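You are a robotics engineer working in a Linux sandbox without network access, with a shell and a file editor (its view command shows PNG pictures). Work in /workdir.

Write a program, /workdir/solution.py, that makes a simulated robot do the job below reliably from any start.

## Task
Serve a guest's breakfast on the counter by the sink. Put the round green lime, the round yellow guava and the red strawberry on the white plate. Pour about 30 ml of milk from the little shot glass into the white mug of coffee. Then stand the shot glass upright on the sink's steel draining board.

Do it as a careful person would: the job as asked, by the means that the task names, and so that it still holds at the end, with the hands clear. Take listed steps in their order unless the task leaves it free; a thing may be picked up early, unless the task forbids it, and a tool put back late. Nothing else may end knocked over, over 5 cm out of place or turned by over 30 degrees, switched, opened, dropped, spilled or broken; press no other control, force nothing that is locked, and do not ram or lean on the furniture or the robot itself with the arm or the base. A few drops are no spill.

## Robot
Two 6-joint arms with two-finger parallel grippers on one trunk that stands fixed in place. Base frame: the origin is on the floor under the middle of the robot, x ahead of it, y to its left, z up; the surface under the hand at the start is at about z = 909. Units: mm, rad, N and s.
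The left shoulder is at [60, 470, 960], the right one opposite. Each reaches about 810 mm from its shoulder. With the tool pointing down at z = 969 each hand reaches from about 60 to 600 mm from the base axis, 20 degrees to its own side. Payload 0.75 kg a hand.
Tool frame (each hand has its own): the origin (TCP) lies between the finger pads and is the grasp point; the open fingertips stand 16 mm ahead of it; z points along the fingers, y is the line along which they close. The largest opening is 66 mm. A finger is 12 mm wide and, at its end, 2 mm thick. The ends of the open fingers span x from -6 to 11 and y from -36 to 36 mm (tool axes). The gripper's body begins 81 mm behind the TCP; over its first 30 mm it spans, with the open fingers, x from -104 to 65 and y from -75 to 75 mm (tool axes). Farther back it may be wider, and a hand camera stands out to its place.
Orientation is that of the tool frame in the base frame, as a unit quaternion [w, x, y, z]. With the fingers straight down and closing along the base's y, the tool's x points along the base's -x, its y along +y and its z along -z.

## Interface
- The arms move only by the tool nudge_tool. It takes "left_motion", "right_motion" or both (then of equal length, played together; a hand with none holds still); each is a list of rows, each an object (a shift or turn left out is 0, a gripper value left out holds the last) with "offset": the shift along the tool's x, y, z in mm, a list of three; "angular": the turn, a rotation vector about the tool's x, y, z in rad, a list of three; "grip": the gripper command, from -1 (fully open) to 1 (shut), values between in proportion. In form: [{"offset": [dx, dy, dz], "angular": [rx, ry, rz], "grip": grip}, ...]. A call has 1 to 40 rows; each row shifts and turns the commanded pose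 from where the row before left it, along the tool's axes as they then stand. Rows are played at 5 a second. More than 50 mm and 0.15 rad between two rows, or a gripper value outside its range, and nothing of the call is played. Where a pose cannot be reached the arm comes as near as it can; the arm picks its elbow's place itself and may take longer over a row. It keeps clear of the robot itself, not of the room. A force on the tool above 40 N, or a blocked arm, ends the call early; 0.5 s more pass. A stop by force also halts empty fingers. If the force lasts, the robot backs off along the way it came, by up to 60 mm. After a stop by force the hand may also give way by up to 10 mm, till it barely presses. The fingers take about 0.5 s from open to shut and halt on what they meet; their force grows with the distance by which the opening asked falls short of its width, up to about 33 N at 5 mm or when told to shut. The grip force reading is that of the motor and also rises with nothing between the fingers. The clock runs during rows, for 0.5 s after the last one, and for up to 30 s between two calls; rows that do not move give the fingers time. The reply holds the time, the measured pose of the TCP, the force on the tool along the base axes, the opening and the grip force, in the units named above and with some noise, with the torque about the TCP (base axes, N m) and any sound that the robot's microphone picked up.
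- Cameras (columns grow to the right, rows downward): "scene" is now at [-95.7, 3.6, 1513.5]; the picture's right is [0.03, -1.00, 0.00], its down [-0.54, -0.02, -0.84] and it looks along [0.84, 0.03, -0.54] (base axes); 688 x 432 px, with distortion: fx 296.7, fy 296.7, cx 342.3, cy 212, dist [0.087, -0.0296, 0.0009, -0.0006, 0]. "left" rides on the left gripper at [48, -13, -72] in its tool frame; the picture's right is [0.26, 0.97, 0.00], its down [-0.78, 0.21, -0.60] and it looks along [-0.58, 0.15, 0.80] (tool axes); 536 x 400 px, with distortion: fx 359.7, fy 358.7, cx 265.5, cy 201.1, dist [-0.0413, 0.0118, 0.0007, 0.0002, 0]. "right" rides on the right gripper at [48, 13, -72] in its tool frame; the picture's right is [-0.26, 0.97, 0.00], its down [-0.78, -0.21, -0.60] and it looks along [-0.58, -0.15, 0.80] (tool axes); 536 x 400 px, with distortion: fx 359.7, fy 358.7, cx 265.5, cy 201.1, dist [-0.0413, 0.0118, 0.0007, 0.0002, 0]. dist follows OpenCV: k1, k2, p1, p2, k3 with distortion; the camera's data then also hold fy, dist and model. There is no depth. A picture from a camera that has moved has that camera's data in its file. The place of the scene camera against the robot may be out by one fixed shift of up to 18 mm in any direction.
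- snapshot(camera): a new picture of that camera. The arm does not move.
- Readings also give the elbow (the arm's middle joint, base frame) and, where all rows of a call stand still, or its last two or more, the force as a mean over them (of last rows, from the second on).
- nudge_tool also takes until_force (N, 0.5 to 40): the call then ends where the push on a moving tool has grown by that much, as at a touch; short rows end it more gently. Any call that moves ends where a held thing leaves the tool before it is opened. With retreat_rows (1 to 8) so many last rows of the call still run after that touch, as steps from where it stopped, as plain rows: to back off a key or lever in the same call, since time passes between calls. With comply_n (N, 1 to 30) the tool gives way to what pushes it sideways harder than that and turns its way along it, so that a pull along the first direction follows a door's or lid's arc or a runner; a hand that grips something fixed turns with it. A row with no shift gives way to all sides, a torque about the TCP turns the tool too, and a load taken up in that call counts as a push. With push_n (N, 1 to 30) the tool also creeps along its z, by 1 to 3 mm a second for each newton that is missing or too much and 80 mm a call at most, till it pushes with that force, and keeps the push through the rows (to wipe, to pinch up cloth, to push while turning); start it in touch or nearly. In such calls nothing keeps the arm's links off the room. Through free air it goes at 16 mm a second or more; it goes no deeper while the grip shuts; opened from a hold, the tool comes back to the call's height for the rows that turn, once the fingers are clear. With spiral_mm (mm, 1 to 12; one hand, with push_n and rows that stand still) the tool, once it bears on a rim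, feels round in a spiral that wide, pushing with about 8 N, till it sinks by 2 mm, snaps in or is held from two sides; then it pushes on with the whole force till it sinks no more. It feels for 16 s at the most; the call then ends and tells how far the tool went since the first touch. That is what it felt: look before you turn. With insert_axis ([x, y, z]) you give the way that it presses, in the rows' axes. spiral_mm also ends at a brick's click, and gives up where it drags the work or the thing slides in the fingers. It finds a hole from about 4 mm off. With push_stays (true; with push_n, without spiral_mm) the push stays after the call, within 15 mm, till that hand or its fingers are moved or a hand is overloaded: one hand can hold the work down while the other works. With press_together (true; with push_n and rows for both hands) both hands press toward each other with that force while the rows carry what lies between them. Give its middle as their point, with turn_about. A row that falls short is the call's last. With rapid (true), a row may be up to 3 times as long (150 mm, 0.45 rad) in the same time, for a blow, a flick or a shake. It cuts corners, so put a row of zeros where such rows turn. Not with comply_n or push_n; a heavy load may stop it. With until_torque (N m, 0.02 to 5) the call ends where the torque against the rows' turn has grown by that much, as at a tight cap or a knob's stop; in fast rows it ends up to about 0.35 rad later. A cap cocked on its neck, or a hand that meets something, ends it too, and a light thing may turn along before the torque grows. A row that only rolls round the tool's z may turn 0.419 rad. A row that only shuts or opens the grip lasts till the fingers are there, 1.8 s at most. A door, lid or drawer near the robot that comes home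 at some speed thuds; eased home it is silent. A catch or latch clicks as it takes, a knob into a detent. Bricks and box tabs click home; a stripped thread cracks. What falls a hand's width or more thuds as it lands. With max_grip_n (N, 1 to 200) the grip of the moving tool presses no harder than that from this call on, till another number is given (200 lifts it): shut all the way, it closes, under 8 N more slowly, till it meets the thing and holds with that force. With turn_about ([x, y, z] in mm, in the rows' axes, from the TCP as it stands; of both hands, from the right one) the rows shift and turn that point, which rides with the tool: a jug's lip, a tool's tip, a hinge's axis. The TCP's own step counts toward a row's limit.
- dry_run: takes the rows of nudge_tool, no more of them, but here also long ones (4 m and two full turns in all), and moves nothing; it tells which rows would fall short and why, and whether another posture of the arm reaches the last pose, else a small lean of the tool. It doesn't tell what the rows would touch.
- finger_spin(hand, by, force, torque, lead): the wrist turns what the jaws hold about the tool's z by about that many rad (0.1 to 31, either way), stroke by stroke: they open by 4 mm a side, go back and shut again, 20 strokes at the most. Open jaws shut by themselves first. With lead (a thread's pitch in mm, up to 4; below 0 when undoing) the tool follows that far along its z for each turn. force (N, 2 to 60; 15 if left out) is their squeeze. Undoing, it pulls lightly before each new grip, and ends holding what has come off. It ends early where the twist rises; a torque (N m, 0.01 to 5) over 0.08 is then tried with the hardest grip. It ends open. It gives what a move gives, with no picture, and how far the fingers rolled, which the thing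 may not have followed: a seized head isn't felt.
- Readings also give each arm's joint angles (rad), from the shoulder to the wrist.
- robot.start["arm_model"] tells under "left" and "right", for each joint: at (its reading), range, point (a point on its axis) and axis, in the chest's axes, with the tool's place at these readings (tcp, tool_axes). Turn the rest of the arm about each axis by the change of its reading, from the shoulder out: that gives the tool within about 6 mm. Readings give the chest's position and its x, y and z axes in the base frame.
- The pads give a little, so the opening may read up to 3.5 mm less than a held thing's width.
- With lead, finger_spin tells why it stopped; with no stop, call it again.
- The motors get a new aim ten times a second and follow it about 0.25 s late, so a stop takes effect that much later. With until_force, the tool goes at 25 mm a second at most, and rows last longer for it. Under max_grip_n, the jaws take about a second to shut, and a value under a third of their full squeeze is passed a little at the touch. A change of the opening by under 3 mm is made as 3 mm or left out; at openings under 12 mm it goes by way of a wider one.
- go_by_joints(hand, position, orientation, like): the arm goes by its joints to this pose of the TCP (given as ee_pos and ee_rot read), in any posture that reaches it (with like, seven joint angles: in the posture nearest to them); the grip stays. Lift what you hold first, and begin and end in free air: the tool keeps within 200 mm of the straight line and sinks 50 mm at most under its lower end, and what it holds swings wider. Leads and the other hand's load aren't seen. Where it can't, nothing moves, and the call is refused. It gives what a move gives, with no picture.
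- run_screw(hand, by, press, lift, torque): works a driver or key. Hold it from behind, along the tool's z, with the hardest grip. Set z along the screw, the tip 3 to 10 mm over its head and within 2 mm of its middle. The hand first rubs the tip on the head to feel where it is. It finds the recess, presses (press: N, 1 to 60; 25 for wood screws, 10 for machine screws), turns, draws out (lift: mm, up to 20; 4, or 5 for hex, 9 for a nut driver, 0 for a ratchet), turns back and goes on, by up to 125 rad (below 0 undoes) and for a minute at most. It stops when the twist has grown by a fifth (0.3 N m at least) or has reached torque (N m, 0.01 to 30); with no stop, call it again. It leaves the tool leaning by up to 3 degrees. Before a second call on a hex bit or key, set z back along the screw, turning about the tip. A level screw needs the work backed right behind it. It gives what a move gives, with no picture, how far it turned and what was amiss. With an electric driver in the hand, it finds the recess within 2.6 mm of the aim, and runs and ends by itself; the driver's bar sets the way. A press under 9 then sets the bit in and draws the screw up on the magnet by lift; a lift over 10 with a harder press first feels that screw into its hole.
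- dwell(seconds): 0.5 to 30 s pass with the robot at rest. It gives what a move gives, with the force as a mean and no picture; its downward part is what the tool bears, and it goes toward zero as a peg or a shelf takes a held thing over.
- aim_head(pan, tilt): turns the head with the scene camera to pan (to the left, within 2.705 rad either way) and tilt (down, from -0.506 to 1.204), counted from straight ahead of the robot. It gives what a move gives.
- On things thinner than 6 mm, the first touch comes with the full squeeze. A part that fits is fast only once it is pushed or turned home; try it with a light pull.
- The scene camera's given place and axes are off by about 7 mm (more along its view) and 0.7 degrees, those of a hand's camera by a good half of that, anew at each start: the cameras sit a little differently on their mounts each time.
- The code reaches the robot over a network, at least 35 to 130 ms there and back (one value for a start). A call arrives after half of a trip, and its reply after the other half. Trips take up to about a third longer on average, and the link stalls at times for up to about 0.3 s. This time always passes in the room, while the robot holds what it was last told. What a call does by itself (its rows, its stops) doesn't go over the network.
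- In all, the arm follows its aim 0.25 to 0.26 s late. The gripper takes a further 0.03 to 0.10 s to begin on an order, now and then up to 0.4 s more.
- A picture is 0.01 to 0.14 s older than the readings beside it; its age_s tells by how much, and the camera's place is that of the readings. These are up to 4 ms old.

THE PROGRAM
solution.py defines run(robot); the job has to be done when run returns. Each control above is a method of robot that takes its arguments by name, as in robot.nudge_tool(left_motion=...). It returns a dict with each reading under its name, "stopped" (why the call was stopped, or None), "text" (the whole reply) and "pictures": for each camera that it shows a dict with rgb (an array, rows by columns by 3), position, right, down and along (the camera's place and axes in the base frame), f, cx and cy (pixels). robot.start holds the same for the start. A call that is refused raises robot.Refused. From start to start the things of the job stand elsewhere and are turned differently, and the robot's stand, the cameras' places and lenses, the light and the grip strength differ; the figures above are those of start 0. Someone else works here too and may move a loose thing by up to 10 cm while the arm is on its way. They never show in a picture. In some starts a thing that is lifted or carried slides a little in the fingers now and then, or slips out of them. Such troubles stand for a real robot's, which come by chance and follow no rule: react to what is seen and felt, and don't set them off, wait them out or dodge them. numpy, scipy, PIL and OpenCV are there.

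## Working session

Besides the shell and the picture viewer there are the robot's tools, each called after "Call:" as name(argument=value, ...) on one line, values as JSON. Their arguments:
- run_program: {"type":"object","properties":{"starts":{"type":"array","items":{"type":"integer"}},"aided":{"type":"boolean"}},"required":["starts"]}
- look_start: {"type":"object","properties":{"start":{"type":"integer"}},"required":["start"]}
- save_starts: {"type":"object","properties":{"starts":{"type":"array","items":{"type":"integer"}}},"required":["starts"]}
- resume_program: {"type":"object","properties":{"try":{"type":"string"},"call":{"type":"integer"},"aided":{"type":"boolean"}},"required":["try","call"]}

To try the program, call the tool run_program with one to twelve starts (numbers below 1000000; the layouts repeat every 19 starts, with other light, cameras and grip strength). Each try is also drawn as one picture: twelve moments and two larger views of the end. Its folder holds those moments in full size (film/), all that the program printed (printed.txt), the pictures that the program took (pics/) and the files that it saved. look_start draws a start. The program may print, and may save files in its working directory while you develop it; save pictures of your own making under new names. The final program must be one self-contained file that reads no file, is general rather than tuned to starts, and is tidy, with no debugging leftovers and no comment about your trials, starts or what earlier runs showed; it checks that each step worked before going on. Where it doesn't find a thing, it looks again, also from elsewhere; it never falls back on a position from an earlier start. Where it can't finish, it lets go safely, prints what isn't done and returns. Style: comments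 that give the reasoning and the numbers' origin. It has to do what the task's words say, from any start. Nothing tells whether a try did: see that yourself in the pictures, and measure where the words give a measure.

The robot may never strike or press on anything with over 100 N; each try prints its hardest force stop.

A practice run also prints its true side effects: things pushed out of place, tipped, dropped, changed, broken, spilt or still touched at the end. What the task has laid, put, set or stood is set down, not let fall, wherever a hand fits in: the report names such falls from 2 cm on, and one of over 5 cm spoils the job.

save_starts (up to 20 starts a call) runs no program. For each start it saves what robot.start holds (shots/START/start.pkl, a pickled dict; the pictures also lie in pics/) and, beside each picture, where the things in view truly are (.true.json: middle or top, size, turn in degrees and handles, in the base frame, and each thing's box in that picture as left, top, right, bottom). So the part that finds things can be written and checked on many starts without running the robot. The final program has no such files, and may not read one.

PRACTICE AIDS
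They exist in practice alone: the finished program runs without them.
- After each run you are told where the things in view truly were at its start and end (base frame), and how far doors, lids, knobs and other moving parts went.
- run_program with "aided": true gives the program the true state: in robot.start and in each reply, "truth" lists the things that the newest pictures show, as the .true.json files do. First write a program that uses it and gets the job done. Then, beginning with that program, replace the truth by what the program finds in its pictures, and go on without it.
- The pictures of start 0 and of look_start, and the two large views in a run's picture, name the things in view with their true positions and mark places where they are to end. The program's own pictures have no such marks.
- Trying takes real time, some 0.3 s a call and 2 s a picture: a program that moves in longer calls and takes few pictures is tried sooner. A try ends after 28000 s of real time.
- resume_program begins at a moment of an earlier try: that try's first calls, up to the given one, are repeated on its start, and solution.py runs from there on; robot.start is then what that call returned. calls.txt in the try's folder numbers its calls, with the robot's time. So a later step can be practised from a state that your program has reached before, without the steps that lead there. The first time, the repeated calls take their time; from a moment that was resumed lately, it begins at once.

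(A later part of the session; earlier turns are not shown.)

```bash
cd /workdir && sed -n 1,330p dev/p5.py
```

```text
# ---------------------------------------------------------------------------------------------
# Looking over the counter

class Lookout:
    """Keeps the room up to date from the scene camera, and learns how far that camera is off."""

    HEAD = ((0.0, 0.75), (0.3, 0.55), (-0.3, 0.95))       # pan and tilt; the first centres the counter

    def __init__(self, robot, room, left, right):
        self.robot, self.room, self.left, self.right = robot, room, left, right
        self.scale_shift = None       # along the camera's view, from the plate's seeming size
        self.level_shift = np.zeros(3)            # over the counter, from what the hands measure
        self.eye = robot.start["pictures"]["scene"]["position"]
        self.not_glass = []           # spots that a closer look has ruled out
        self.boards = []              # sights of the board, less the level shift: it is fixed
        self.trust_anew()

    def trust_anew(self):
        """Counts all that is known of the camera's error as one vote, beside those to come."""
        self.votes = [self.level_shift]

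    def measured(self, name, foot):
        """Takes a hand camera's place for a thing, and moves all else by the error that it shows."""
        error = on_counter(foot) - self.room.at[name]
        if np.linalg.norm(error) < 35:        # a larger one is no camera's: the thing was moved
            self.votes.append(self.level_shift + error)
            change = np.median(self.votes, axis=0) - self.level_shift
            self.level_shift = self.level_shift + change
            self.room.shift(change)
        self.room.at[name] = on_counter(foot)

    def scene(self, hidden=()):
        picture = self.robot.snapshot(camera="scene")["pictures"]["scene"]
        if self.scale_shift is None:
            scene = Scene(picture)
            plate = scene.things().get("plate")
            if plate is None:
                return scene
            above = scene.eye[2] - COUNTER - PLATE_HEIGHT
            too_high = above * (1 - PLATE_SEEMS / scene.plate_rim(plate)[1])
            # The camera is off mostly along its view, which also goes 0.8 mm ahead for each mm down.
            self.scale_shift = np.clip(too_high, -35, 35) * np.array([0.8, 0.0, -1.0])
        return Scene(picture, self.scale_shift + self.level_shift, hidden)

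    def past(self, arm):
        """A scene picture in which the forearm, the hand and its load are marked as hiding things."""
        (tcp, hand), balls = arm.pose, arm.balls()
        forearm = np.c_[line(tcp - WRIST_TO_TCP * hand[:, 2], arm.elbow, 9), np.full(9, 32.0)]
        return self.scene(np.vstack([np.c_[tcp + balls[:, :3] @ hand.T, balls[:, 3]], forearm]))

    def hidden_by(self, mug):
        """The middle of the stretch, 60 to 110 mm behind the mug's axis, where it hides the glass."""
        return mug + 85 * level(heading_of(mug - self.eye))

    def park(self, arm):
        if len(arm.load):             # on the way the hand turns, which would empty a glass
            raise Trouble(f"the {arm.side} hand is not empty")
        if np.linalg.norm(arm.goal[0] - arm.home[0]) > 5:
            if self.room.clutter is None:     # at the start both hands are high above everything
                arm.move(arm.home)
            else:
                self.room.travel(arm, arm.home, room=30.0, step=45.0)
        arm.regain()

    def survey(self, *wanted):
        """Finds everything anew with the hands parked, and looks on while a wanted thing is missing."""
        room, found = self.room, {}
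        self.park(self.left)
        self.park(self.right)
        for pan, tilt in self.HEAD:
            self.robot.aim_head(pan=pan, tilt=tilt)
            scene = self.scene()
            things = scene.things(self.not_glass)
            if not found:
                room.bottles = scene.bottles()
                known = [(foot, FRUITS[name][0] / 2 + 2, FRUITS[name][2])
                         for name, foot in things.items() if name in FRUITS]
                known += [(things["plate"], PLATE_RADIUS + 3, PLATE_HEIGHT)] if "plate" in things else []
                room.clutter, room.clutter_shift = scene.clutter(known), np.zeros(3)
            if "board" in things:
                self.boards.append(things["board"] - self.level_shift)
            if self.boards:
                found["board"] = np.median(self.boards[:5], axis=0) + self.level_shift
            if "mug" in things and "mug" not in found:
                room.handle = scene.handle(things["mug"])
            room.at = found = {**things, **found}
            if all(name in found for name in wanted):
                return
        self.robot.aim_head(pan=self.HEAD[0][0], tilt=self.HEAD[0][1])
        self.search_from_above([name for name in wanted if name in FRUITS])

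    def search_from_above(self, fruits):
        """Looks behind things for fruit, with the right hand's camera along the counter's front edge."""
        room, arm = self.room, self.right
        for y in (-130.0, -370.0, -610.0):
            if all(name in room.at for name in fruits):
                break
            room.travel(arm, (np.array([230.0, y, 1200.0]), arm.home[1]), step=45.0)
            room.at = {**Scene(arm.picture(), white=arm.white).fruits(room.at.get("plate")), **room.at}


# ---------------------------------------------------------------------------------------------
# The fruit

class FruitServer:
    GRIP = {"lime": 6, "guava": 6, "strawberry": 4}      # N; soft food keeps a dent from 7 on
    # Where each goes on the plate, in degrees: the first farthest from the incoming hand, and the
    # small one in front, where the others do not hide it.
    PLACE = {"lime": 95, "guava": -25, "strawberry": -145}
    SPREAD = 33.0                     # from the plate's middle: 57 mm between two fruits' middles
    CARRY = PLATE_HEIGHT + 15         # the fruit's underside on the way: it has not far to fall
    # The two looks on the way down, from the grasp in tool axes: both have the fruit in mid-picture.
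    FAR, NEAR = np.array([60.0, 12.0, -100.0]), np.array([25.0, 0.0, -50.0])
    TRIES = 5

    def __init__(self, arm, room, lookout):
        self.arm, self.room, self.lookout = arm, room, lookout

    def missing(self):
        """The fruits that the last look has not shown well inside the plate's rim."""
        return [name for name in FRUITS
                if name not in self.room.at or not self.room.on_plate(self.room.at[name], 25.0)]

    def serve(self):
        """Serves fruit by fruit, with a look over the counter before each and after the last."""
        tries = dict.fromkeys(FRUITS, 0)
        while True:
            self.lookout.survey("plate", *FRUITS)
            to_do = [name for name in self.missing() if name in self.room.at and tries[name] < self.TRIES]
            if not to_do or "plate" not in self.room.at:
                return
            name = to_do[0]
            tries[name] += 1
            try:
                self.pick(name)
                self.place(name)
            except Trouble as trouble:
                print(f"Looking for the {name} again: {trouble}.")
                self.let_go()

    def let_go(self):
        """Lowers what the hand may still hold as far as there is room, and draws the open hand back."""
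        arm, room = self.arm, self.room
        if len(arm.load) and arm.opening > 15:
            spot = arm.goal[0] + arm.goal[1] @ arm.load[0, :3]
            poses = [self.held_over(spot, arm.goal[1], room.floor(spot) + h) for h in range(3, 150, 6)]
            lowest = poses[int(np.argmax(room.gaps(arm.balls(), poses, ["plate"]) > 0))]
            with suppress(Trouble):   # a stop on the way down means that the fruit rests on something
                arm.move(lowest, step=10.0)
        arm.release()
        arm.move(shifted(arm.goal, 20 * UP - 50 * arm.goal[1][:, 2]), step=15.0)
        arm.regain()
        arm.wait(2.0)                 # what has slipped comes to rest

    def hands(self, spot):
        """Ways to point the hand at a spot, each with its cost: plumb and straight out is best."""
        for pitch in np.radians((90, 75, 62)):
            for swing in np.radians(range(-90, 91, 15)):
                yield (tool_axes(self.arm.heading_to(spot) + swing, pitch),
                       2 * abs(swing) + 8 * (math.pi / 2 - pitch))

    def grasp(self, name, hand):
        """The fruit's middle goes 3 mm ahead of the TCP, or so that the tips clear the counter by 5."""
        foot, half = self.room.at[name], FRUITS[name][2] / 2
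        middle = on_counter(foot, self.room.floor(foot) + half)
        return middle - hand @ (PAD + (0, 0, max(3.0, 21 - half))), hand

    def choose_grasp(self, name, long_way=None):
        """The hand's axes that keep 15 mm from the neighbours and close across the fruit's long way.

        The costs count in mm of missing room.
        """
        foot, (length, width, _) = self.room.at[name], FRUITS[name]
        without = [name, "plate"] if self.room.on_plate(foot) else [name]

        def cost(hand, awkward):
            pose = self.grasp(name, hand)
            poses = [pose, shifted(pose, -25 * hand[:, 2]), shifted(pose, hand @ self.NEAR)]
            gap = self.room.gaps(hand_balls(WIDEST), poses, without).min()
            skew = 0 if long_way is None else (hand[:, 1] @ level(long_way)) ** 2
            return (awkward + max(15 - gap, 0) + 60 * (length / width - 1) * skew
                    + 300 * strain(self.arm.side, poses + [shifted(pose, 45 * UP)]))
        return min(self.hands(foot), key=lambda way: cost(*way))[0]

    def sight(self, name, within):
        """Measures the fruit's place anew with the hand's camera. Returns its long way."""
        foot = self.room.at[name]
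        seen = self.arm.look().fruit(name, foot, self.room.floor(foot))
        if seen is None or apart(seen[0], foot) > within:
            raise Trouble("it is not where it was")
        self.room.at[name] = seen[0]
        return seen[1]

    def pick(self, name):
        """Closes in by three looks; each leaves an error of about a tenth of its distance."""
        arm, room = self.arm, self.room
        from_afar = room.at[name]
        hand = self.choose_grasp(name)
        room.travel(arm, shifted(self.grasp(name, hand), hand @ self.FAR), step=45.0)
        hand = self.choose_grasp(name, self.sight(name, 60.0))
        room.travel(arm, shifted(self.grasp(name, hand), hand @ self.NEAR), room=8.0)
        self.sight(name, 25.0)
        arm.move(shifted(self.grasp(name, hand), -32 * hand[:, 2]), self.grasp(name, hand), step=12.0)
        for _ in range(3):
            arm.settle()
            self.sight(name, 15.0)
            if apart(self.grasp(name, hand)[0], arm.pose[0]) < 3.5:
                break
            arm.move(self.grasp(name, hand), step=5.0)
        foot, room.at[name] = room.at[name], from_afar
        self.lookout.measured(name, foot)
        arm.grip(0.0, self.GRIP[name])
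        self.check_hold(name)
        half = FRUITS[name][2] / 2
        middle = (on_counter(foot, room.floor(foot) + half) - arm.pose[0]) @ arm.pose[1]
        arm.load = np.array([[middle[0], 0.0, middle[2], half]])
        del room.at[name]

    def check_hold(self, name):
        """The opening must suit the fruit: the pads give by 3.5 mm, and its ends are narrower."""
        length, width, _ = FRUITS[name]
        if not width - 11 < self.arm.opening < length + 4:
            raise Trouble(f"the fingers are {self.arm.opening:.0f} mm apart")

    def sag(self, name):
        """How much lower than at the grasp the held fruit seems to the hand's camera."""
        arm = self.arm
        middle = arm.pose[0] + arm.pose[1] @ arm.load[0, :3]
        view = arm.look()
        seen = view.fruit(name, middle, middle[2] - COUNTER - arm.load[0, 3])
        if seen is None:
            return 0.0
        # A lower fruit lies on a steeper ray, which comes down to the old height nearer to the camera.
        return (apart(view.eye, middle) / apart(view.eye, seen[0]) - 1) * (view.eye[2] - middle[2])

    def held_over(self, spot, hand, height):
        """The pose that holds the fruit with its underside this high above the spot."""
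        return on_counter(spot, height + self.arm.load[0, 3]) - hand @ self.arm.load[0, :3], hand

    def choose_place(self, name):
        """The spot on the plate and the hand's axes that leave the opening fingers 8 mm of room."""
        arm, plate = self.arm, self.room.at["plate"]
        balls = np.vstack([hand_balls(arm.opening + 12), arm.load + (0, 0, 0, 3)])
        ways = []
        for swing in (0, 30, -30, 60, -60, 90, -90, 120, -120, 180):
            spot = plate + self.SPREAD * level(math.radians(self.PLACE[name] + swing))
            for hand, awkward in self.hands(spot):
                poses = [self.held_over(spot, hand, h) for h in (PLATE_FLOOR, self.CARRY)]
                gap = self.room.gaps(balls, poses, ["plate"]).min()
                rolling = 3 * np.linalg.norm(turn_of(arm.goal[1].T @ hand))
                ways.append((awkward + rolling + abs(swing) / 10 + 2 * max(8 - gap, 0)
                             + 300 * strain(arm.side, poses), spot, hand))
        return min(ways, key=lambda way: way[0])[1:]

    def carry_to_plate(self, name):
        """Brings the fruit over its spot, and sees that the plate is still under it."""
        arm, room = self.arm, self.room
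        lifted = arm.goal
        for looks in range(4):
            self.check_hold(name)
            spot, hand = self.choose_place(name)
            room.travel(arm, self.held_over(spot, hand, self.CARRY), room=10.0)
            plate = self.lookout.past(arm).plate(round_about(room.at["plate"]))
            # A plate that was just seen from aside and does not show now is right under the hand.
            if looks > 0 if plate is None else apart(plate, room.at["plate"]) < 15:
                return spot, hand
            room.travel(arm, lifted, room=10.0)       # out of the way of a clear look
            scene = self.lookout.past(arm)
            plate = scene.plate(round_about(room.at["plate"]))
            if plate is None:
                break
            room.at["plate"] = scene.plate_rim(plate)[0]
            room.at.update({other: foot for other, foot in scene.fruits(plate).items() if other != name})
        raise Trouble("the plate is not where it was")

    def place(self, name):
        arm, room = self.arm, self.room
        arm.move(shifted(arm.goal, self.CARRY * UP), step=12.0)
        spot, hand = self.carry_to_plate(name)
        slid = float(np.clip(self.sag(name), 0.0, 15.0))
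        self.check_hold(name)
        # 3 mm of air: the hand's height is not known better, and a press would dent the fruit.
        arm.move(self.held_over(spot, hand, PLATE_FLOOR + 3 + slid), step=10.0)
        arm.settle(3.0)
        arm.release(arm.opening + 12)
        room.at[name] = spot
        arm.move(shifted(arm.goal, -55 * hand[:, 2]), step=15.0)
        arm.grip(WIDEST)


# ---------------------------------------------------------------------------------------------
# The milk

def milk_up_to(height):
    """Millilitres in the upright glass: a cone's frustum."""
    a, b = glass_radius(GLASS_FLOOR) - GLASS_WALL, glass_radius(height) - GLASS_WALL
    return math.pi * (height - GLASS_FLOOR) * (a * a + a * b + b * b) / 3000


def milk_kept_at(tilt):
    """Millilitres that the tilted glass holds below its lip, summed over slices across its axis."""
    z = np.linspace(GLASS_FLOOR, GLASS_HEIGHT, 200)
    r = glass_radius(z) - GLASS_WALL
    dry = np.clip((r[-1] - (GLASS_HEIGHT - z) / math.tan(tilt)) / r, -1, 1)
    return float(np.mean(r * r * (np.arccos(dry) - dry * np.sqrt(1 - dry * dry)))) * (z[-1] - z[0]) / 1000


def tilt_that_keeps(ml):
    tilts = np.radians(np.arange(88.0, 1.0, -1.0))
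    return float(np.interp(ml, [milk_kept_at(t) for t in tilts], tilts))


def evenly(poses, swing):
    """Poses along `poses`, as few as keep each turn between them within `swing`, equally spaced."""
    turns = np.cumsum([0.0] + [np.linalg.norm(turn_of(a[1].T @ b[1])) for a, b in zip(poses, poses[1:])])
    result = []
    for angle in np.linspace(0, turns[-1], math.ceil(turns[-1] / swing) + 1):
        i = min(int(np.searchsorted(turns, angle, side="right")) - 1, len(poses) - 2)
        share = (angle - turns[i]) / max(turns[i + 1] - turns[i], 1e-9)
        (a, hand_a), (b, hand_b) = poses[i], poses[i + 1]
        result.append((a + share * (b - a), hand_a @ turn(share * turn_of(hand_a.T @ hand_b))))
    return result


class MilkServer:
    WANTED, CLOSE_ENOUGH = 30.0, 2.5  # ml; a level is read to about 1 ml
    PITCH = math.radians(45)          # of the fingers; the hand's camera then looks level at the glass
    # The glass lies flat on the pads a third of the way from the TCP to the fingertips. They take it
```

```bash
cd /workdir && sed -n 331,730p dev/p5.py
```

```text
    # above its centre of mass, at about 37 mm when full, and so low that the camera sees all the milk.
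    ON_PADS, GRIP_HEIGHT = PAD + (0, 0, 5), 47.0          # tool frame; mm above the foot
    TOUCH, GRIP = 6, 25               # N; under 8 the fingers close slowly, so that nothing slops over
    GENTLY = 8.0                      # mm a row, or 40 mm/s, for carrying: the milk is 10 mm from the rim
    # The fingers may catch a sliding glass as late as at its rim, 33 mm on; so that much room is kept
    # under its foot, and 9 mm for the arm's sag, over the mug and on the way down to the counter.
    SLIDE = GLASS_HEIGHT - GRIP_HEIGHT + 9
    HOVER = MUG_HEIGHT + SLIDE
    FIT = 0.46                        # a glass scores 0.5 to 0.8, other white things seldom over 0.4
    # Spreads for CloseUp.glass: round a firm hold, and round one where it has slid down or swung.
    FIRM, SLID = (2.0, 1.5, 4.0, 0.06, 0.03), (3.0, 1.5, 10.0, 0.15, 0.03)
    DREGS = GLASS_FLOOR + 9           # up to here there is milk in the glass after any pour
    TRIES = 8

    def __init__(self, arm, room, lookout):
        self.arm, self.room, self.lookout = arm, room, lookout
        self.foot = self.axis = None  # of the held glass, in the tool frame
        # What the hand is off by, as the standing glass shows: its lean (tool frame), and in height.
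        self.leans, self.height_error = [np.zeros(3)], 0.0
        self.picked_at = self.let_go_at = None
        self.full = self.level = GLASS_FLOOR      # the milk's height before the first pour, and now
        self.style = None             # of pouring: see `tilted`
        self.begun = self.unread = False          # there was a pour; one since the level was read
        self.up_in_pour = None        # the vertical in the tool frame at that pour's deepest tilt
        self.tilt_error = 0.0         # by how much a pour falls short of its tilt
        self.tipping = self.loose = self.stands = False
        self.doubts = 0               # how often the glass could not be made out in the fingers

    def poured(self):
        return milk_up_to(self.full) - milk_up_to(self.level)

    def serve(self):
        """Picks, pours and stands the glass. After a trouble it begins with a new look and grip."""
        for tries_left in range(self.TRIES, 0, -1):
            try:
                if tries_left < self.TRIES:
                    self.recover()
                self.pick()
                if tries_left > 2:    # the last tries are kept for standing the glass, poured or not
                    self.pour()
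                self.stand()
                if self.poured() > self.WANTED - 2 * self.CLOSE_ENOUGH or tries_left <= 3:
                    return
                print("Taking the glass again: standing, it shows that too little is poured.")
            except Trouble as trouble:
                print(f"Trying again with the glass: {trouble}.")
        self.recover()

    def recover(self):
        """Empties the hand: a glass that it still has is righted and set down where it was taken."""
        arm = self.arm
        if self.foot is not None:
            foot = arm.goal[0] + arm.goal[1] @ self.foot
            if self.holds():
                height = self.HOVER if self.tipping else self.foot_height() + 10
                arm.move(self.upright(foot, height, heading_of(arm.goal[1][:, 2])), swing=0.149)
                self.tipping = False
                arm.regain()
                self.set_down(self.picked_at)
                return
            self.foot, self.let_go_at = None, on_counter(foot)
            arm.move(shifted(arm.goal, 30 * UP), step=12.0)       # opening here could brush its rim
        arm.release()
        arm.move(self.drawn_back(arm.goal, 50), step=12.0)
        arm.regain()

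    # Picking it up

    def plumb(self, heading):
        """The true vertical as the readings have it, for a hand that points this way."""
        return unit(UP + tool_axes(heading, self.PITCH) @ np.mean(self.leans, axis=0))

    def grasp(self, foot, heading):
        """The pose whose pads lie flat on the standing glass, so that closing does not tip it."""
        up = self.plumb(heading)
        hand = turn(np.cross(UP, up)) @ tool_axes(heading, self.PITCH)
        return foot + self.GRIP_HEIGHT * up - hand @ self.ON_PADS, hand

    @staticmethod
    def ahead(pose):
        return unit(np.cross(pose[1][:, 1], UP))

    def drawn_back(self, pose, by):
        """The hand comes and goes on a slope of 30 degrees, which keeps the whole glass in view."""
        return shifted(pose, by * (0.5 * UP - 0.87 * self.ahead(pose)))

    def choose_heading(self, foot):
        """The heading, as straight out from the shoulder as may be, that leaves 25 mm of room."""
        def cost(swing):
            pose = self.grasp(foot, self.arm.heading_to(foot) + swing)
            poses = [self.drawn_back(pose, by) for by in range(0, 126, 25)]
            gap = self.room.gaps(hand_balls(WIDEST), poses, ["glass"], False).min()
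            return (8 * abs(swing) + max(25 - gap, 0)
                    + 300 * strain(self.arm.side, poses + [shifted(pose, 110 * UP)]))
        return self.arm.heading_to(foot) + min(np.radians(range(-80, 81, 10)), key=cost)

    def sight(self, foot, spread):
        """Measures the standing glass within about `spread` of this foot: its foot, lean and level."""
        view = self.arm.look()
        up = self.plumb(heading_of(self.ahead(self.arm.pose)))
        surely_milk = self.DREGS if self.begun else 50.0      # the wanted 30 ml stand 55 mm high
        seen, axis, fit = view.glass(foot, up, (spread, spread, 4.0, 0.06, 0.06), surely_milk)
        if fit < self.FIT or apart(seen, foot) > 3 * spread:
            raise Trouble("it is not where it was")
        return seen, (axis - UP) @ view.hand, view.milk_level(seen, axis)

    def find(self):
        """Brings the hand before the glass, with the fingertips still above its rim."""
        room, lookout = self.room, self.lookout
        lookout.survey("mug", "board", *(["glass"] if self.let_go_at is None else []))
        for name in ("mug", "board"):
            if name not in room.at:
                raise Trouble(f"the {name} does not show")
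        if self.let_go_at is not None:            # nearly empty, it would hardly show from afar
            room.at["glass"], self.let_go_at = self.let_go_at, None
        shows = "glass" in room.at
        if not shows:                             # the hand's camera looks behind the mug for it
            room.at["glass"] = lookout.hidden_by(room.at["mug"])
        foot = room.at["glass"]
        # The spot counts as ruled out till the hand's camera has seen the glass there.
        lookout.not_glass = [*lookout.not_glass[-1:], foot] if shows else []
        heading = self.choose_heading(foot)
        room.travel(self.arm, self.drawn_back(self.grasp(foot, heading), 125), step=45.0)
        foot, lean, height = self.sight(foot, 14.0)
        self.leans, lookout.not_glass = [lean], []
        if not shows:                             # a guess tells nothing of the scene camera's error
            room.at["glass"] = on_counter(foot)
        return foot, heading, height

    def close_in(self):
        """Brings the open fingers round the glass. Returns its foot and axis, and notes its level."""
        arm = self.arm
        foot, heading, height = self.find()
        heights = [height]
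        for back in (50, 0, 0, 0):
            arm.move(self.drawn_back(self.grasp(foot, heading), back), step=12.0)
            arm.settle(4.0 if back else 2.0)
            foot, lean, height = self.sight(foot, 7.0 if back else 4.0)
            self.leans.append(lean)
            heights.append(height)
            # The lean is surer as a mean, and the place at the grip's height surer than the foot's.
            foot = foot + self.GRIP_HEIGHT * (UP + arm.pose[1] @ lean - self.plumb(heading))
            off = arm.pose[0] - self.grasp(foot, heading)[0]
            if abs(off @ level(heading)) < 4 and abs(off @ arm.pose[1][:, 1]) < 2.5 and abs(off[2]) < 4:
                break
        heights = [height for height in heights if height is not None]
        if not heights:
            raise Trouble("the milk's level does not show")
        self.note_level(np.median(heights))
        return foot, self.plumb(heading)

    def pick(self):
        arm = self.arm
        foot, axis = self.close_in()
        self.lookout.trust_anew()     # this hand's own error counts for half from here on
        self.lookout.measured("glass", foot)
        self.picked_at, self.style = self.room.at.pop("glass"), None
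        self.height_error = COUNTER - foot[2]
        self.loose = self.stands = False
        arm.grip(0.0, self.TOUCH)
        self.note_hold(foot, axis)
        arm.grip(0.0, self.GRIP)
        arm.move(shifted(arm.goal, 25 * UP), step=self.GENTLY)
        self.check_hold()

    def holds(self):
        return 27 < self.arm.opening < 42     # 33 to 40 mm of glass, less what the pads give

    def foot_height(self):
        return (self.arm.goal[0] + self.arm.goal[1] @ self.foot)[2] - COUNTER + self.height_error

    def sits_well(self):
        """It may slide by 12 mm and swing by 16 degrees, but not creep out to the fingertips."""
        from_pads = self.foot + self.GRIP_HEIGHT * self.axis - self.ON_PADS
        outward, swing = np.cross((0, 1, 0), self.axis), math.asin(-self.axis[2]) - self.PITCH
        slid, crept = from_pads @ self.axis, from_pads @ outward
        return abs(slid) < 12 and crept < 8 and abs(swing) < math.radians(16)

    def note_hold(self, foot, axis):
        tcp, hand = self.arm.pose
        self.foot, self.axis = (foot - tcp) @ hand, axis @ hand
        self.arm.load = np.array([(*(self.foot + h * self.axis), GLASS_RIM) for h in (-3, 17, 40, 63)])

    def check_hold(self):
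        """Measures how the glass sits in the fingers. Returns the milk's level, or None.

        A glass that is not made out counts as loose; from the third such doubt on, the feel of the
        fingers has to do.
        """
        arm = self.arm
        if not self.holds():
            raise Trouble(f"the fingers are {arm.opening:.0f} mm apart")
        view, (tcp, hand) = arm.look(), arm.pose
        foot, axis = tcp + hand @ self.foot, hand @ self.axis
        surely_milk = self.DREGS if self.unread else max(self.level - 2, self.DREGS)
        firm = view.glass(foot, axis, self.FIRM, surely_milk)
        slid = view.glass(foot - 12 * axis, axis, self.SLID, surely_milk)
        foot, axis, fit = slid if slid[2] > firm[2] + 0.03 else firm
        if fit < self.FIT:
            self.doubts += 1
            self.loose |= self.doubts < 3
            return None
        self.note_hold(foot, axis)
        self.loose |= not self.sits_well()
        return view.milk_level(foot, axis)

    def error_shown(self, height):
        """By how much the last pour fell short of its tilt, if it has left this level.

        The glass counts as it sits now, so that a swing in the fingers is not made up for twice.
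        """
        return math.acos(self.up_in_pour @ self.axis) - tilt_that_keeps(milk_up_to(height))

    def note_level(self, height):
        if not self.begun:
            self.full = height
        if self.up_in_pour is not None:
            self.tilt_error = float(np.clip(self.error_shown(height), -0.1, 0.12))
        self.level, self.unread, self.up_in_pour = height, False, None

    # Pouring

    def upright(self, spot, height, heading):
        """The pose that holds the glass plumb with its foot this high above the spot."""
        hand = tool_axes(heading, self.PITCH)
        hand = turn(np.cross(hand @ self.axis, self.plumb(heading))) @ hand
        return on_counter(spot, height - self.height_error) - hand @ self.foot, hand

    def tilted(self, style, tilt, gap=18.0):
        """The pose that holds the glass at this tilt with its lip over the mug, `gap` clear of the rim.

        The style is the hand's heading, the sense in which its wrist rolls, and by how much it nods
        first. The roll does most of the work, as that joint alone turns briskly with the lip at rest.
        """
        heading, sense, nod = style
        mug = self.room.at["mug"]
        hand, axis, plumb = self.upright(mug, 0.0, heading)[1], self.axis, self.plumb(heading)
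        # Rolling swings the glass round a cone, whose last 6 degrees of tilt would come too slowly.
        nod = min(np.clip(nod, -tilt, tilt), 2 * math.acos(-axis[2]) - math.radians(6) - tilt)
        hand = turn(nod * np.cross(UP, level(heading))) @ hand

        def beyond(roll):
            return math.cos(tilt) - plumb @ hand @ turn((0, 0, sense * roll)) @ axis
        if beyond(0.0) < 0:
            hand = hand @ turn((0, 0, sense * (brentq(beyond, 0.0, 2.8) if beyond(2.8) > 0 else 2.8)))
        up = turn(np.cross(plumb, UP)) @ hand @ axis
        way = level(heading_of(up) if tilt > 0.01 else heading)
        # The lip goes past the mug's middle, since the first milk runs back along the steep wall.
        past = float(np.interp(math.degrees(tilt), (45, 70), (14.0, 5.0)))
        cos, sin = math.cos(tilt), max(math.sin(tilt), 0.01)
        # Either the foot is over the rim, or it hangs outside and the wall must clear the rim.
        height = min(GLASS_HEIGHT * cos + gap, ((MUG_RADIUS + past) * cos + gap) / sin)
        lip = on_counter(mug, MUG_HEIGHT + height - self.height_error) + past * way
        middle = lip - GLASS_RIM * (cos * way - sin * UP) - GLASS_HEIGHT / 2 * up
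        return middle - hand @ (self.foot + GLASS_HEIGHT / 2 * self.axis), hand

    def choose_style(self):
        """The style that the arm reaches with ease and that keeps 35 mm from the bottles."""
        arm, mug = self.arm, self.room.at["mug"]

        def cost(style):
            heading, sense, nod = style
            poses = [self.tilted(style, tilt) for tilt in np.radians((0, 15, 30, 50, 65, 80))]
            gap = self.room.gaps(arm.balls(), poses, ["mug"], False).min()
            return (15 * abs(heading - arm.heading_to(mug)) + 3 * (sense < 0) - 20 * nod
                    + max(35 - gap, 0) + 300 * strain(arm.side, poses))
        return min(((arm.heading_to(mug) + swing, sense, nod) for swing in np.radians(range(-30, 31, 10))
                    for sense in (1, -1) for nod in np.radians((5, -5, -15))), key=cost)

    def over_mug(self):
        return self.upright(self.room.at["mug"], self.HOVER, self.style[0])

    def see_mug(self):
        at = self.room.at
        return self.lookout.past(self.arm).mug(round_about(at["mug"]), at.get("plate"))

    def hover(self):
        """Brings the glass upright over the mug, and sees that the mug is still under it."""
        arm, room = self.arm, self.room
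        for _ in range(4):
            if not self.loose:
                self.style = self.style or self.choose_style()
                room.travel(arm, self.over_mug(), room=15.0, step=self.GENTLY)
                arm.settle(4.0)
                self.check_hold()
            if self.loose:
                raise Trouble("it does not sit in the fingers as it was taken")
            mug = self.see_mug()
            if mug is not None and apart(mug, room.at["mug"]) < 10:
                return
            if mug is None:           # out of the way of a clear look
                aside = self.upright(room.at["board"], self.HOVER, arm.heading_to(room.at["board"]))
                room.travel(arm, aside, room=15.0, step=self.GENTLY)
                mug = self.see_mug()
            if mug is None:
                break
            room.at["mug"], self.style = mug, None
        raise Trouble("the mug is not where it was")

    def tip(self, tilt):
        """Tips the glass and rights it, nearly as fast as rows may turn: a slow stream clings."""
        arm, tilts = self.arm, np.linspace(0.0, tilt, 30)
        self.tipping = self.begun = self.unread = True
        arm.move(*evenly([self.tilted(self.style, t) for t in tilts], 0.135), swing=0.149)
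        arm.wait(0.8)                 # the stream runs dry
        self.up_in_pour = self.plumb(self.style[0]) @ arm.goal[1]
        back = evenly([self.tilted(self.style, t, gap=22.0) for t in tilts[::-1]], 0.135)
        arm.move(*back[1:], self.over_mug(), swing=0.149)
        self.tipping = False
        arm.wait(1.0)                 # the milk comes to rest

    def pour(self):
        """Pours by tilt, which sets what stays in the glass, and reads the level after each pour.

        The tilt may be 1.5 degrees off, or 2 ml, and too much cannot be taken back, so the first pour
        aims a little short. What it leaves tells the tilt's error, and the next makes up the rest.
        """
        for pours in range(5):
            if self.unread:
                height = self.check_hold()
                # A level that is 6 degrees' worth above what the tilt lets expect is probably misread.
                if (height is None or self.up_in_pour is None
                        or self.error_shown(height) - self.tilt_error > math.radians(6)):
                    raise Trouble("the milk's level is in doubt")
                self.note_level(height)
            if self.poured() > self.WANTED - self.CLOSE_ENOUGH or pours == 4:
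                return
            self.hover()
            short = 1.0 if self.poured() < 10 else 0.0
            self.tip(tilt_that_keeps(milk_up_to(self.full) - self.WANTED + short) + self.tilt_error)

    # Standing it

    def choose_spot(self):
        """The board's middle, or up to 40 mm from it where a neighbour stands too near."""
        board = self.room.at["board"]

        def cost(spot):
            pose = self.grasp(spot, self.choose_heading(spot))
            gap = self.room.gaps(np.vstack([hand_balls(WIDEST), self.arm.load]), [pose], clutter=False)[0]
            return max(30 - gap, 0) + apart(spot, board) / 4
        return min((board + (x, y, 0) for x in (0, -40, 40) for y in (0, -25, 25)), key=cost)

    def set_down(self, spot):
        """Lowers the glass onto the spot, lets go and draws back. Returns where its foot stands."""
        arm, room = self.arm, self.room
        heading = self.choose_heading(spot)
        # Across first and then straight down, which clears the mug even if it has just been moved.
        for height in (max(self.foot_height(), self.SLIDE), self.SLIDE):
            room.travel(arm, self.upright(spot, height, heading), room=15.0, step=2 * self.GENTLY)
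        self.check_hold()
        height = self.SLIDE if self.loose else 12     # a loose glass may hang lower than it seems
        arm.move(self.upright(spot, height, heading), step=self.GENTLY)
        # The force reading drowns in friction, but the soft arm stays behind when the foot touches.
        behind = arm.pose[0][2] - arm.goal[0][2]
        for _ in range(int(height / 3) + 5):
            arm.move(shifted(arm.goal, -3 * UP))
            if arm.pose[0][2] - arm.goal[0][2] > behind + 4:
                break
        foot = on_counter(arm.pose[0] + arm.pose[1] @ self.foot)
        arm.release(arm.opening + 8)  # a little first: the glass settles between the fingers
        self.foot, self.let_go_at, room.at["glass"] = None, foot, foot
        arm.grip(WIDEST)
        arm.move(self.drawn_back(arm.goal, 80), step=12.0)
        return foot

    def stand(self):
        """Stands the glass on the board, sees it upright there, and reads its level once more."""
        foot = self.set_down(self.choose_spot())
        height = self.sight(foot - self.height_error * UP, 7.0)[2]
        self.stands = True
        if height is not None and not self.unread:
            self.note_level(height)


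# ---------------------------------------------------------------------------------------------

def run(robot):
    room = Room()
    left, right = Arm(robot, "left"), Arm(robot, "right")
    lookout = Lookout(robot, room, left, right)
    fruit, milk = FruitServer(right, room, lookout), MilkServer(left, room, lookout)
    # The second round of the fruit parks both hands and sees that the plate is still as it should be.
    for step in (fruit.serve, milk.serve, fruit.serve):
        try:
            step()
        except Trouble as trouble:
            print(f"Giving up a step: {trouble}.")
    not_done = [f"the {name} is not seen on the plate" for name in fruit.missing()]
    if abs(milk.poured() - milk.WANTED) > 2 * milk.CLOSE_ENOUGH:
        not_done.append(f"{milk.poured():.0f} ml of milk are poured, not {milk.WANTED:.0f}")
    if not milk.stands:
        not_done.append("the glass is not seen standing on the draining board")
    if not_done:
        print("Not done: " + "; ".join(not_done) + ".")
    else:
        print(f"Breakfast is served, with {milk.poured():.0f} ml of milk in the coffee.")
```

```bash
cd /workdir && cat dev/ed.py; echo ------; cat dev/vclut.py; echo ------; cat dev/tsim.py; echo ------; cat dev/wrap.py; echo -----; cat dev/brief.sh; ls dev runs | head -120
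```

```text
def edit(path):
    global s,P; P=path; s=open(path).read()
def save(): open(P,'w').write(s)
def rep(a,b,new):
    global s
    i=s.index(a); j=s.index(b,i); s=s[:i]+new+s[j:]
def sub(a,b):
    global s
    assert s.count(a)==1,(a,s.count(a)); s=s.replace(a,b)
------
exec(open('dev/rv.py').read())
ims=[]
for run in sys.argv[1:]:
    L,F=load(run); e=[e for e in L if e['kw'].get('camera')=='scene'][0]; T=e['truth']; S=Scene(e['out']['pictures']['scene']); th=S.things()
    sc=np.clip((S.eye[2]-COUNTER-PLATE_HEIGHT)*(1-PLATE_SEEMS/S.plate_rim(th['plate'])[1]),-35,35)*np.array([.8,0,-1])
    th=Scene(e['out']['pictures']['scene'],sc).things(); sh=np.mean([on_counter(T[k])-th[k] for k in FRUITS],0)
    S=Scene(e['out']['pictures']['scene'],sc+sh); th=S.things()
    known=[(f,FRUITS[n][0]/2+2,FRUITS[n][2]) for n,f in th.items() if n in FRUITS]+[(th['plate'],PLATE_RADIUS+3,PLATE_HEIGHT)]
    C=S.clutter(known); im=cv2.cvtColor(np.clip(C*4+(C>0)*90,0,255).astype(np.uint8),cv2.COLOR_GRAY2BGR); im=cv2.resize(im,None,fx=4,fy=4,interpolation=cv2.INTER_NEAREST)
    px=lambda p:(int(p[1]-WORK_Y[0]),int(p[0]-WORK_X[0]))
    for f,r,h in known: cv2.circle(im,px(f),int(r),(0,200,0),1)
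    b=T['board']
    for y in (-700,-490): cv2.circle(im,px(b+(62,y,0)),14,(0,0,255),1)
    ims.append(label(im[:,:900][::-1,::-1][100:],run))
sheet(ims,2)
------
# planning only: the whole sequence of moves on every layout, with things moved at random
exec(open('dev/rv.py').read()); rng=np.random.default_rng(int(sys.argv[1])); MOVE=float(sys.argv[2])
class Fake:
    class Refused(Exception): pass
    def __init__(s,d): s.start=d
def fake_move(s,*poses,step=30,swing=.12):
    P=between([s.goal,*poses],15,.15); st=strain(s.side,P); short=max(np.linalg.norm(t-WRIST_TO_TCP*h[:,2]-s.shoulder) for t,h in P)-UPPER_ARM-FOREARM
    if st>.16: OUT.append('%s strain %.2f short %.0f'%(TAG,st,short))
    s.goal=s.pose=poses[-1]
Arm.move=fake_move
for s in range(19):
    d=pickle.load(open(f'shots/{s}/start.pkl','rb')); R=Fake(d); room=Room(); L,Rt=Arm(R,'left'),Arm(R,'right'); T=truths(s); OUT=[]
    S=Scene(d['pictures']['scene']); F=S.things(); sh=np.mean([on_counter(T[k])-F[k] for k in F],0); S=Scene(d['pictures']['scene'],sh); F=S.things()
    room.at={k:on_counter(T[k]) for k in F}; room.bottles=[on_counter(T['board'])+o for o in((95,-88,0),(102,-163,0))]; room.handle=S.handle(F['mug'])
    room.clutter=S.clutter([(F['plate'],PLATE_RADIUS+3,PLATE_HEIGHT)]+[(F[n],FRUITS[n][0]/2+2,FRUITS[n][2]) for n in FRUITS])
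    mv=''
    while MOVE:
        k=rng.choice(['mug','glass','plate',*FRUITS]); p=room.at[k]+MOVE*rng.uniform(.5,1)*level(rng.uniform(0,7)); r={'mug':40,'glass':20,'plate':95}.get(k,22); b=on_counter(T['board'])
        hot=p[0]+r>b[0]+55 and b[1]-800-r<p[1]<b[1]-355+r
        if p[0]-r>b[0]-165 and not hot and p[0]<b[0]+100 and all(apart(p,f)>r+rr+10 for f,rr,h in room.posts([k])): mv=f'{k} {(p-room.at[k])[:2].round()}'; room.at[k]=p; break
    L.goal=L.pose=L.home; Rt.goal=Rt.pose=Rt.home; fs=FruitServer(Rt,room,None)
    for n in FRUITS:
      try:
        TAG=n+' pick'; Rt.opening=66; h=fs.choose_grasp(n); room.travel(Rt,shifted(fs.grasp(n,h),h@fs.FAR)); h=fs.choose_grasp(n,math.radians(T[n+'_yaw'])); room.travel(Rt,shifted(fs.grasp(n,h),h@fs.NEAR),room=8.)
        p=fs.grasp(n,h); Rt.move(p); g=room.gaps(hand_balls(66),[p],[n])[0]
        if g<4: OUT.append('%s gap %.0f'%(n,g))
        half=FRUITS[n][2]/2; Rt.load=np.array([[*((on_counter(room.at.pop(n),half)-p[0])@h),half]]); Rt.opening=FRUITS[n][1]-3
        TAG=n+' place'; Rt.move(shifted(p,fs.CARRY*UP)); spot,h=fs.choose_place(n); room.travel(Rt,fs.held_over(spot,h,fs.CARRY),room=10.); Rt.move(fs.held_over(spot,h,11)); room.at[n]=spot; Rt.load=Rt.load[:0]
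        Rt.move(shifted(Rt.goal,-55*h[:,2])); Rt.opening=66; room.travel(Rt,Rt.home,room=30.)
      except Trouble as t: OUT.append(TAG+' TROUBLE'); Rt.goal=Rt.home; Rt.load=Rt.load[:0]
    try:
        TAG='glass pick'; m=MilkServer(L,room,None); g=room.at['glass']; hd=m.choose_heading(g); p=m.grasp(g,hd); room.travel(L,m.drawn_back(p,125)); L.move(p)
        gp=room.gaps(hand_balls(66),[m.drawn_back(p,b) for b in(0,25,50,75)],['glass'],False).min()
        if gp<10: OUT.append('glass gap %.0f'%gp)
        del room.at['glass']; L.opening=34; m.note_hold(g,UP); L.move(shifted(p,25*UP)); TAG='hover'; m.style=m.choose_style(); room.travel(L,m.over_mug(),room=15.)
        TAG='tip'; ps=[m.tilted(m.style,t) for t in np.radians(range(0,81,5))]; L.move(*ps); gp=room.gaps(L.balls(),ps,['mug'],False).min()
        if gp<15: OUT.append('tip gap %.0f'%gp)
        L.goal=m.over_mug()
        for TAG,spot in(('back',g),('stand',m.choose_spot())):
            L.goal=m.over_mug(); hd=m.choose_heading(spot)
            for h in(m.foot_height(),m.SLIDE): room.travel(L,m.upright(spot,h,hd),room=15.)
            L.move(m.upright(spot,0,hd))
        room.at['glass']=spot; L.load=L.load[:0]; L.opening=66; L.move(m.drawn_back(L.goal,80)); TAG='park'; room.travel(L,L.home,room=30.)
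    except Trouble as t: OUT.append(TAG+' TROUBLE')
    if OUT: print(s,mv,OUT)
------

# ===== development wrapper =====
import pickle, traceback, time as _time, builtins
LOG = []
TRUTH = {}
NOTES = []
def _truth(o):
    names = {'side plate': 'plate', 'coffee mug': 'mug', 'shot glass': 'glass', 'draining board': 'board'}
    for t in o.get('truth') or []:
        if t['name'] == 'side plate' and 'top' not in t: continue
        if 'centre' not in t and 'top' not in t: continue
        n = names.get(t['name'], t['name']); p = np.array(t.get('centre', t.get('top')), float)
        if n == 'mug': p -= 19 * level(math.radians(t['yaw']))
        if n in ('mug', 'plate', 'glass', *FRUITS) and n in TRUTH and apart(p, TRUTH[n]) > 12 and not any(len(a.load) for a in ARMS if (a.side == 'left') == (n == 'glass') and n not in ('mug', 'plate')):
            note('MOVED', n, TRUTH[n].round(), p.round())
        TRUTH[n] = p
        if n == 'glass': TRUTH['tilt'] = t.get('tilt')
def note(*a):
    s = ' '.join(str(np.round(x, 1).tolist()).replace(', ', ',') if isinstance(x, (np.ndarray, float)) else str(x) for x in a)
    NOTES.append(f'{len(LOG):3d} {s}')
def print(*a):
    note('PRINT', *a); builtins.print(*a)
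class Proxy:
    def __init__(s, r): s._r = r; s.start = r.start; s.Refused = r.Refused; _truth(r.start); s.arms = []
    def __getattr__(s, name):
        def f(**kw):
            o = getattr(s._r, name)(**kw); _truth(o)
            keep = {k: v for k, v in o.items() if k not in ('text',)}
            LOG.append(dict(name=name, kw=kw, out=keep, text=o['text'] if o['stopped'] or 'sound' in o['text'] or 'heard' in o['text'] else '', truth=dict(TRUTH),
                            arms={a.side: dict(asked=a.asked, goal=a.goal, pose=a.pose, shift=a.camera_shift, opening=a.opening, drag=a.drag, white=a.white) for a in ARMS}))
            if LOG[-1]['text']: note('TEXT', o['stopped'], *[l for l in o['text'].split('\n') if 'sound' in l or 'heard' in l])
            return o
        return f
ARMS = []; MILK = []
def _spy(cls, name, after):
    old = getattr(cls, name)
    def new(self, *a, **k):
        r = old(self, *a, **k); after(self, r, *a, **k); return r
    setattr(cls, name, new)
def _err(n, p): return (p - TRUTH[n])[:2] if n in TRUTH else p[:2]
_spy(Arm, '__init__', lambda s, r, *a: ARMS.append(s))
_spy(MilkServer, '__init__', lambda s, r, *a: MILK.append(s))
_spy(Lookout, 'survey', lambda s, r, *a: note('survey', *[x for n, p in s.room.at.items() for x in (n[:2], _err(n, p).round().astype(int))]))
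FITS = []
def _inhand(s, r):
    m = (r[0] + MilkServer.GRIP_HEIGHT * r[1] - s.tcp) @ s.hand - MilkServer.ON_PADS; at = r[1] @ s.hand
    return 'o%+.0f y%+.0f h%+.0f sw%+.0f%+.0f' % (m @ np.cross((0, 1, 0), at), m[1], m @ at, math.degrees(math.asin(-at[2])) - 45, math.degrees(at[1]))
def _fit(kind):
    def f(s, r, *a, **k):
        FITS.append(dict(kind=kind, call=len(LOG) - 1, args=a, kw=k, result=r, tcp=s.tcp, hand=s.hand, eye=s.eye))
        if kind == 'fruit': note('see', a[0], *(('err', _err(a[0], r[0])) if r else ('NONE',)))
        if kind == 'glass': note('glass err', _err('glass', r[0] + 40 * r[1]), float(r[0][2] + 40 - TRUTH['glass'][2]) if 'glass' in TRUTH else '', 'tool', _inhand(s, r), 'fit %.2f' % r[2], 'tilt', TRUTH.get('tilt'))
        if kind == 'milk_level': NOTES[-1] += ' level %s' % r
    return f
for _k in ('fruit', 'glass', 'milk_level'): _spy(CloseUp, _k, _fit(_k))
_spy(Arm, 'grip', lambda s, r, *a: note('grip', s.side, '%.0f' % a[0], s.opening, 'tcp', s.pose[0], 'off', s.pose[0] - s.goal[0], 'F', np.round(LOG[-1]['out'][s.side + '_ft_force'])) if a[0] < 66 else 0)
_spy(FruitServer, 'sag', lambda s, r, n: note('sag', float(r), 'true', float((s.arm.pose[0] + s.arm.pose[1] @ s.arm.load[0, :3])[2] - TRUTH[n][2]) if n in TRUTH else ''))
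_spy(MilkServer, 'tip', lambda s, r, t: note('tip', math.degrees(s.style[0]), s.style[1], math.degrees(s.style[2]), 'tilt', math.degrees(t), 'mug err', _err('mug', s.room.at['mug'])))
def _wait(s, r, t):
    m = MILK[0] if MILK else None
    if t == 0.8 and TRUTH:
        s.robot.snapshot(camera='scene'); pl = m.plumb(m.style[0]); up = turn(np.cross(pl, UP)) @ s.pose[1] @ m.axis; way = level(heading_of(up))
        mid = s.pose[0] + s.pose[1] @ (m.foot + 40 * m.axis); tilt = math.acos(up[2])
        lip = TRUTH['glass'] + 40 * up + GLASS_RIM * (math.cos(tilt) * way - math.sin(tilt) * UP) - on_counter(TRUTH['mug'], MUG_HEIGHT)
        note('LIP along %.1f across %.1f up %.1f' % (lip @ way, lip @ np.cross(UP, way), lip[2]), 'read-true', mid - TRUTH['glass'], 'tilt read', math.degrees(tilt), 'true', TRUTH['tilt'])
_spy(Arm, 'wait', _wait)
_spy(Scene, 'mug', lambda s, r, *a: note('scene mug', 'None' if r is None else _err('mug', r)) if np.isnan(s.white).any() else 0)
_spy(Scene, 'plate', lambda s, r, *a: note('scene plate', 'None' if r is None else _err('plate', r)) if np.isnan(s.white).any() else 0)
_run = run
def run(robot):
    try: _run(Proxy(robot))
    except Exception: note(traceback.format_exc()); builtins.print(traceback.format_exc()[-600:])
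    finally:
        pickle.dump((LOG, FITS), open('log.pkl', 'wb')); open('notes.txt', 'w').write('\n'.join(NOTES) + '\n')
-----
#!/bin/bash
# brief notes of a run
for d in runs/$(printf %03d $1)_start${2:-*}; do echo "== $d"; grep -v "see \|scene plate\|scene mug\|survey\|grip right\|sag" $d/notes.txt | awk '/glass err/{if($1==c&&l!="")l=$0; else{if(l!="")print l; l=$0}; c=$1; if(match($0,/level/)){print (f!=""&&fc==$1? f" | ":"") $0; l="";f=""} else {f=$0;fc=$1;l=""}; next}{print}' | sed -e 's/glass err [^|]* tool/gl/g' -e 's/| *[0-9]* gl/|/' -e 's/read-true [^ ]* //' -e 's/ tcp .* off/ off/' -e 's/ tilt [0-9]* |/ |/' | cut -c1-${W:-110}; done
dev:
brief.sh
camchk.py
col.py
crop.py
e1.py
e2.py
e3.py
e4.py
e5.py
e6.py
e7.py
ed.py
g2.py
handchk.py
lag.py
lib0.py
mkglass.py
mkset.py
mont.py
ovl.py
p1.py
p2.py
p3.py
p4.py
p5.py
rv.py
t10.py
t11.py
t12.py
t13.py
t14.py
t2.py
t3.py
t4.py
t5.py
t6.py
t7.py
t8.py
t9.py
tcall.py
thand.py
thandle.py
thold.py
tk.py
tlag.py
tlev.py
tmargin.py
topt.py
tplan.py
tscene.py
tset.py
tsim.py
tslid.py
ttilt.py
twb.py
v9.py
vclut.py
vcrop.py
vfit.py
vglass.py
vj.py
vlevel.py
vortho.py
vset.py
vside.py
vz.py
vzoom.py
wrap.py
x_behind.py
x_cal.py
x_milk.py
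x_move.py
x_side.py

runs:
002_start0
003_start0
004_start0
005_start0
006_start1
007_start2
007_start3
007_start4
007_start9
008_start5
008_start6
008_start7
008_start8
009_start5
010_start5
011_start5
012_start29
012_start30
012_start31
012_start34
013_start5
014_start5
015_start5
016_start5
017_start5
018_start5
019_start5
020_start5
021_start24
021_start32
021_start33
021_start35
021_start36
021_start37
025_start36
025_start38
025_start39
025_start40
025_start41
025_start42
025_start43
025_start44
026_start36
027_start37
```

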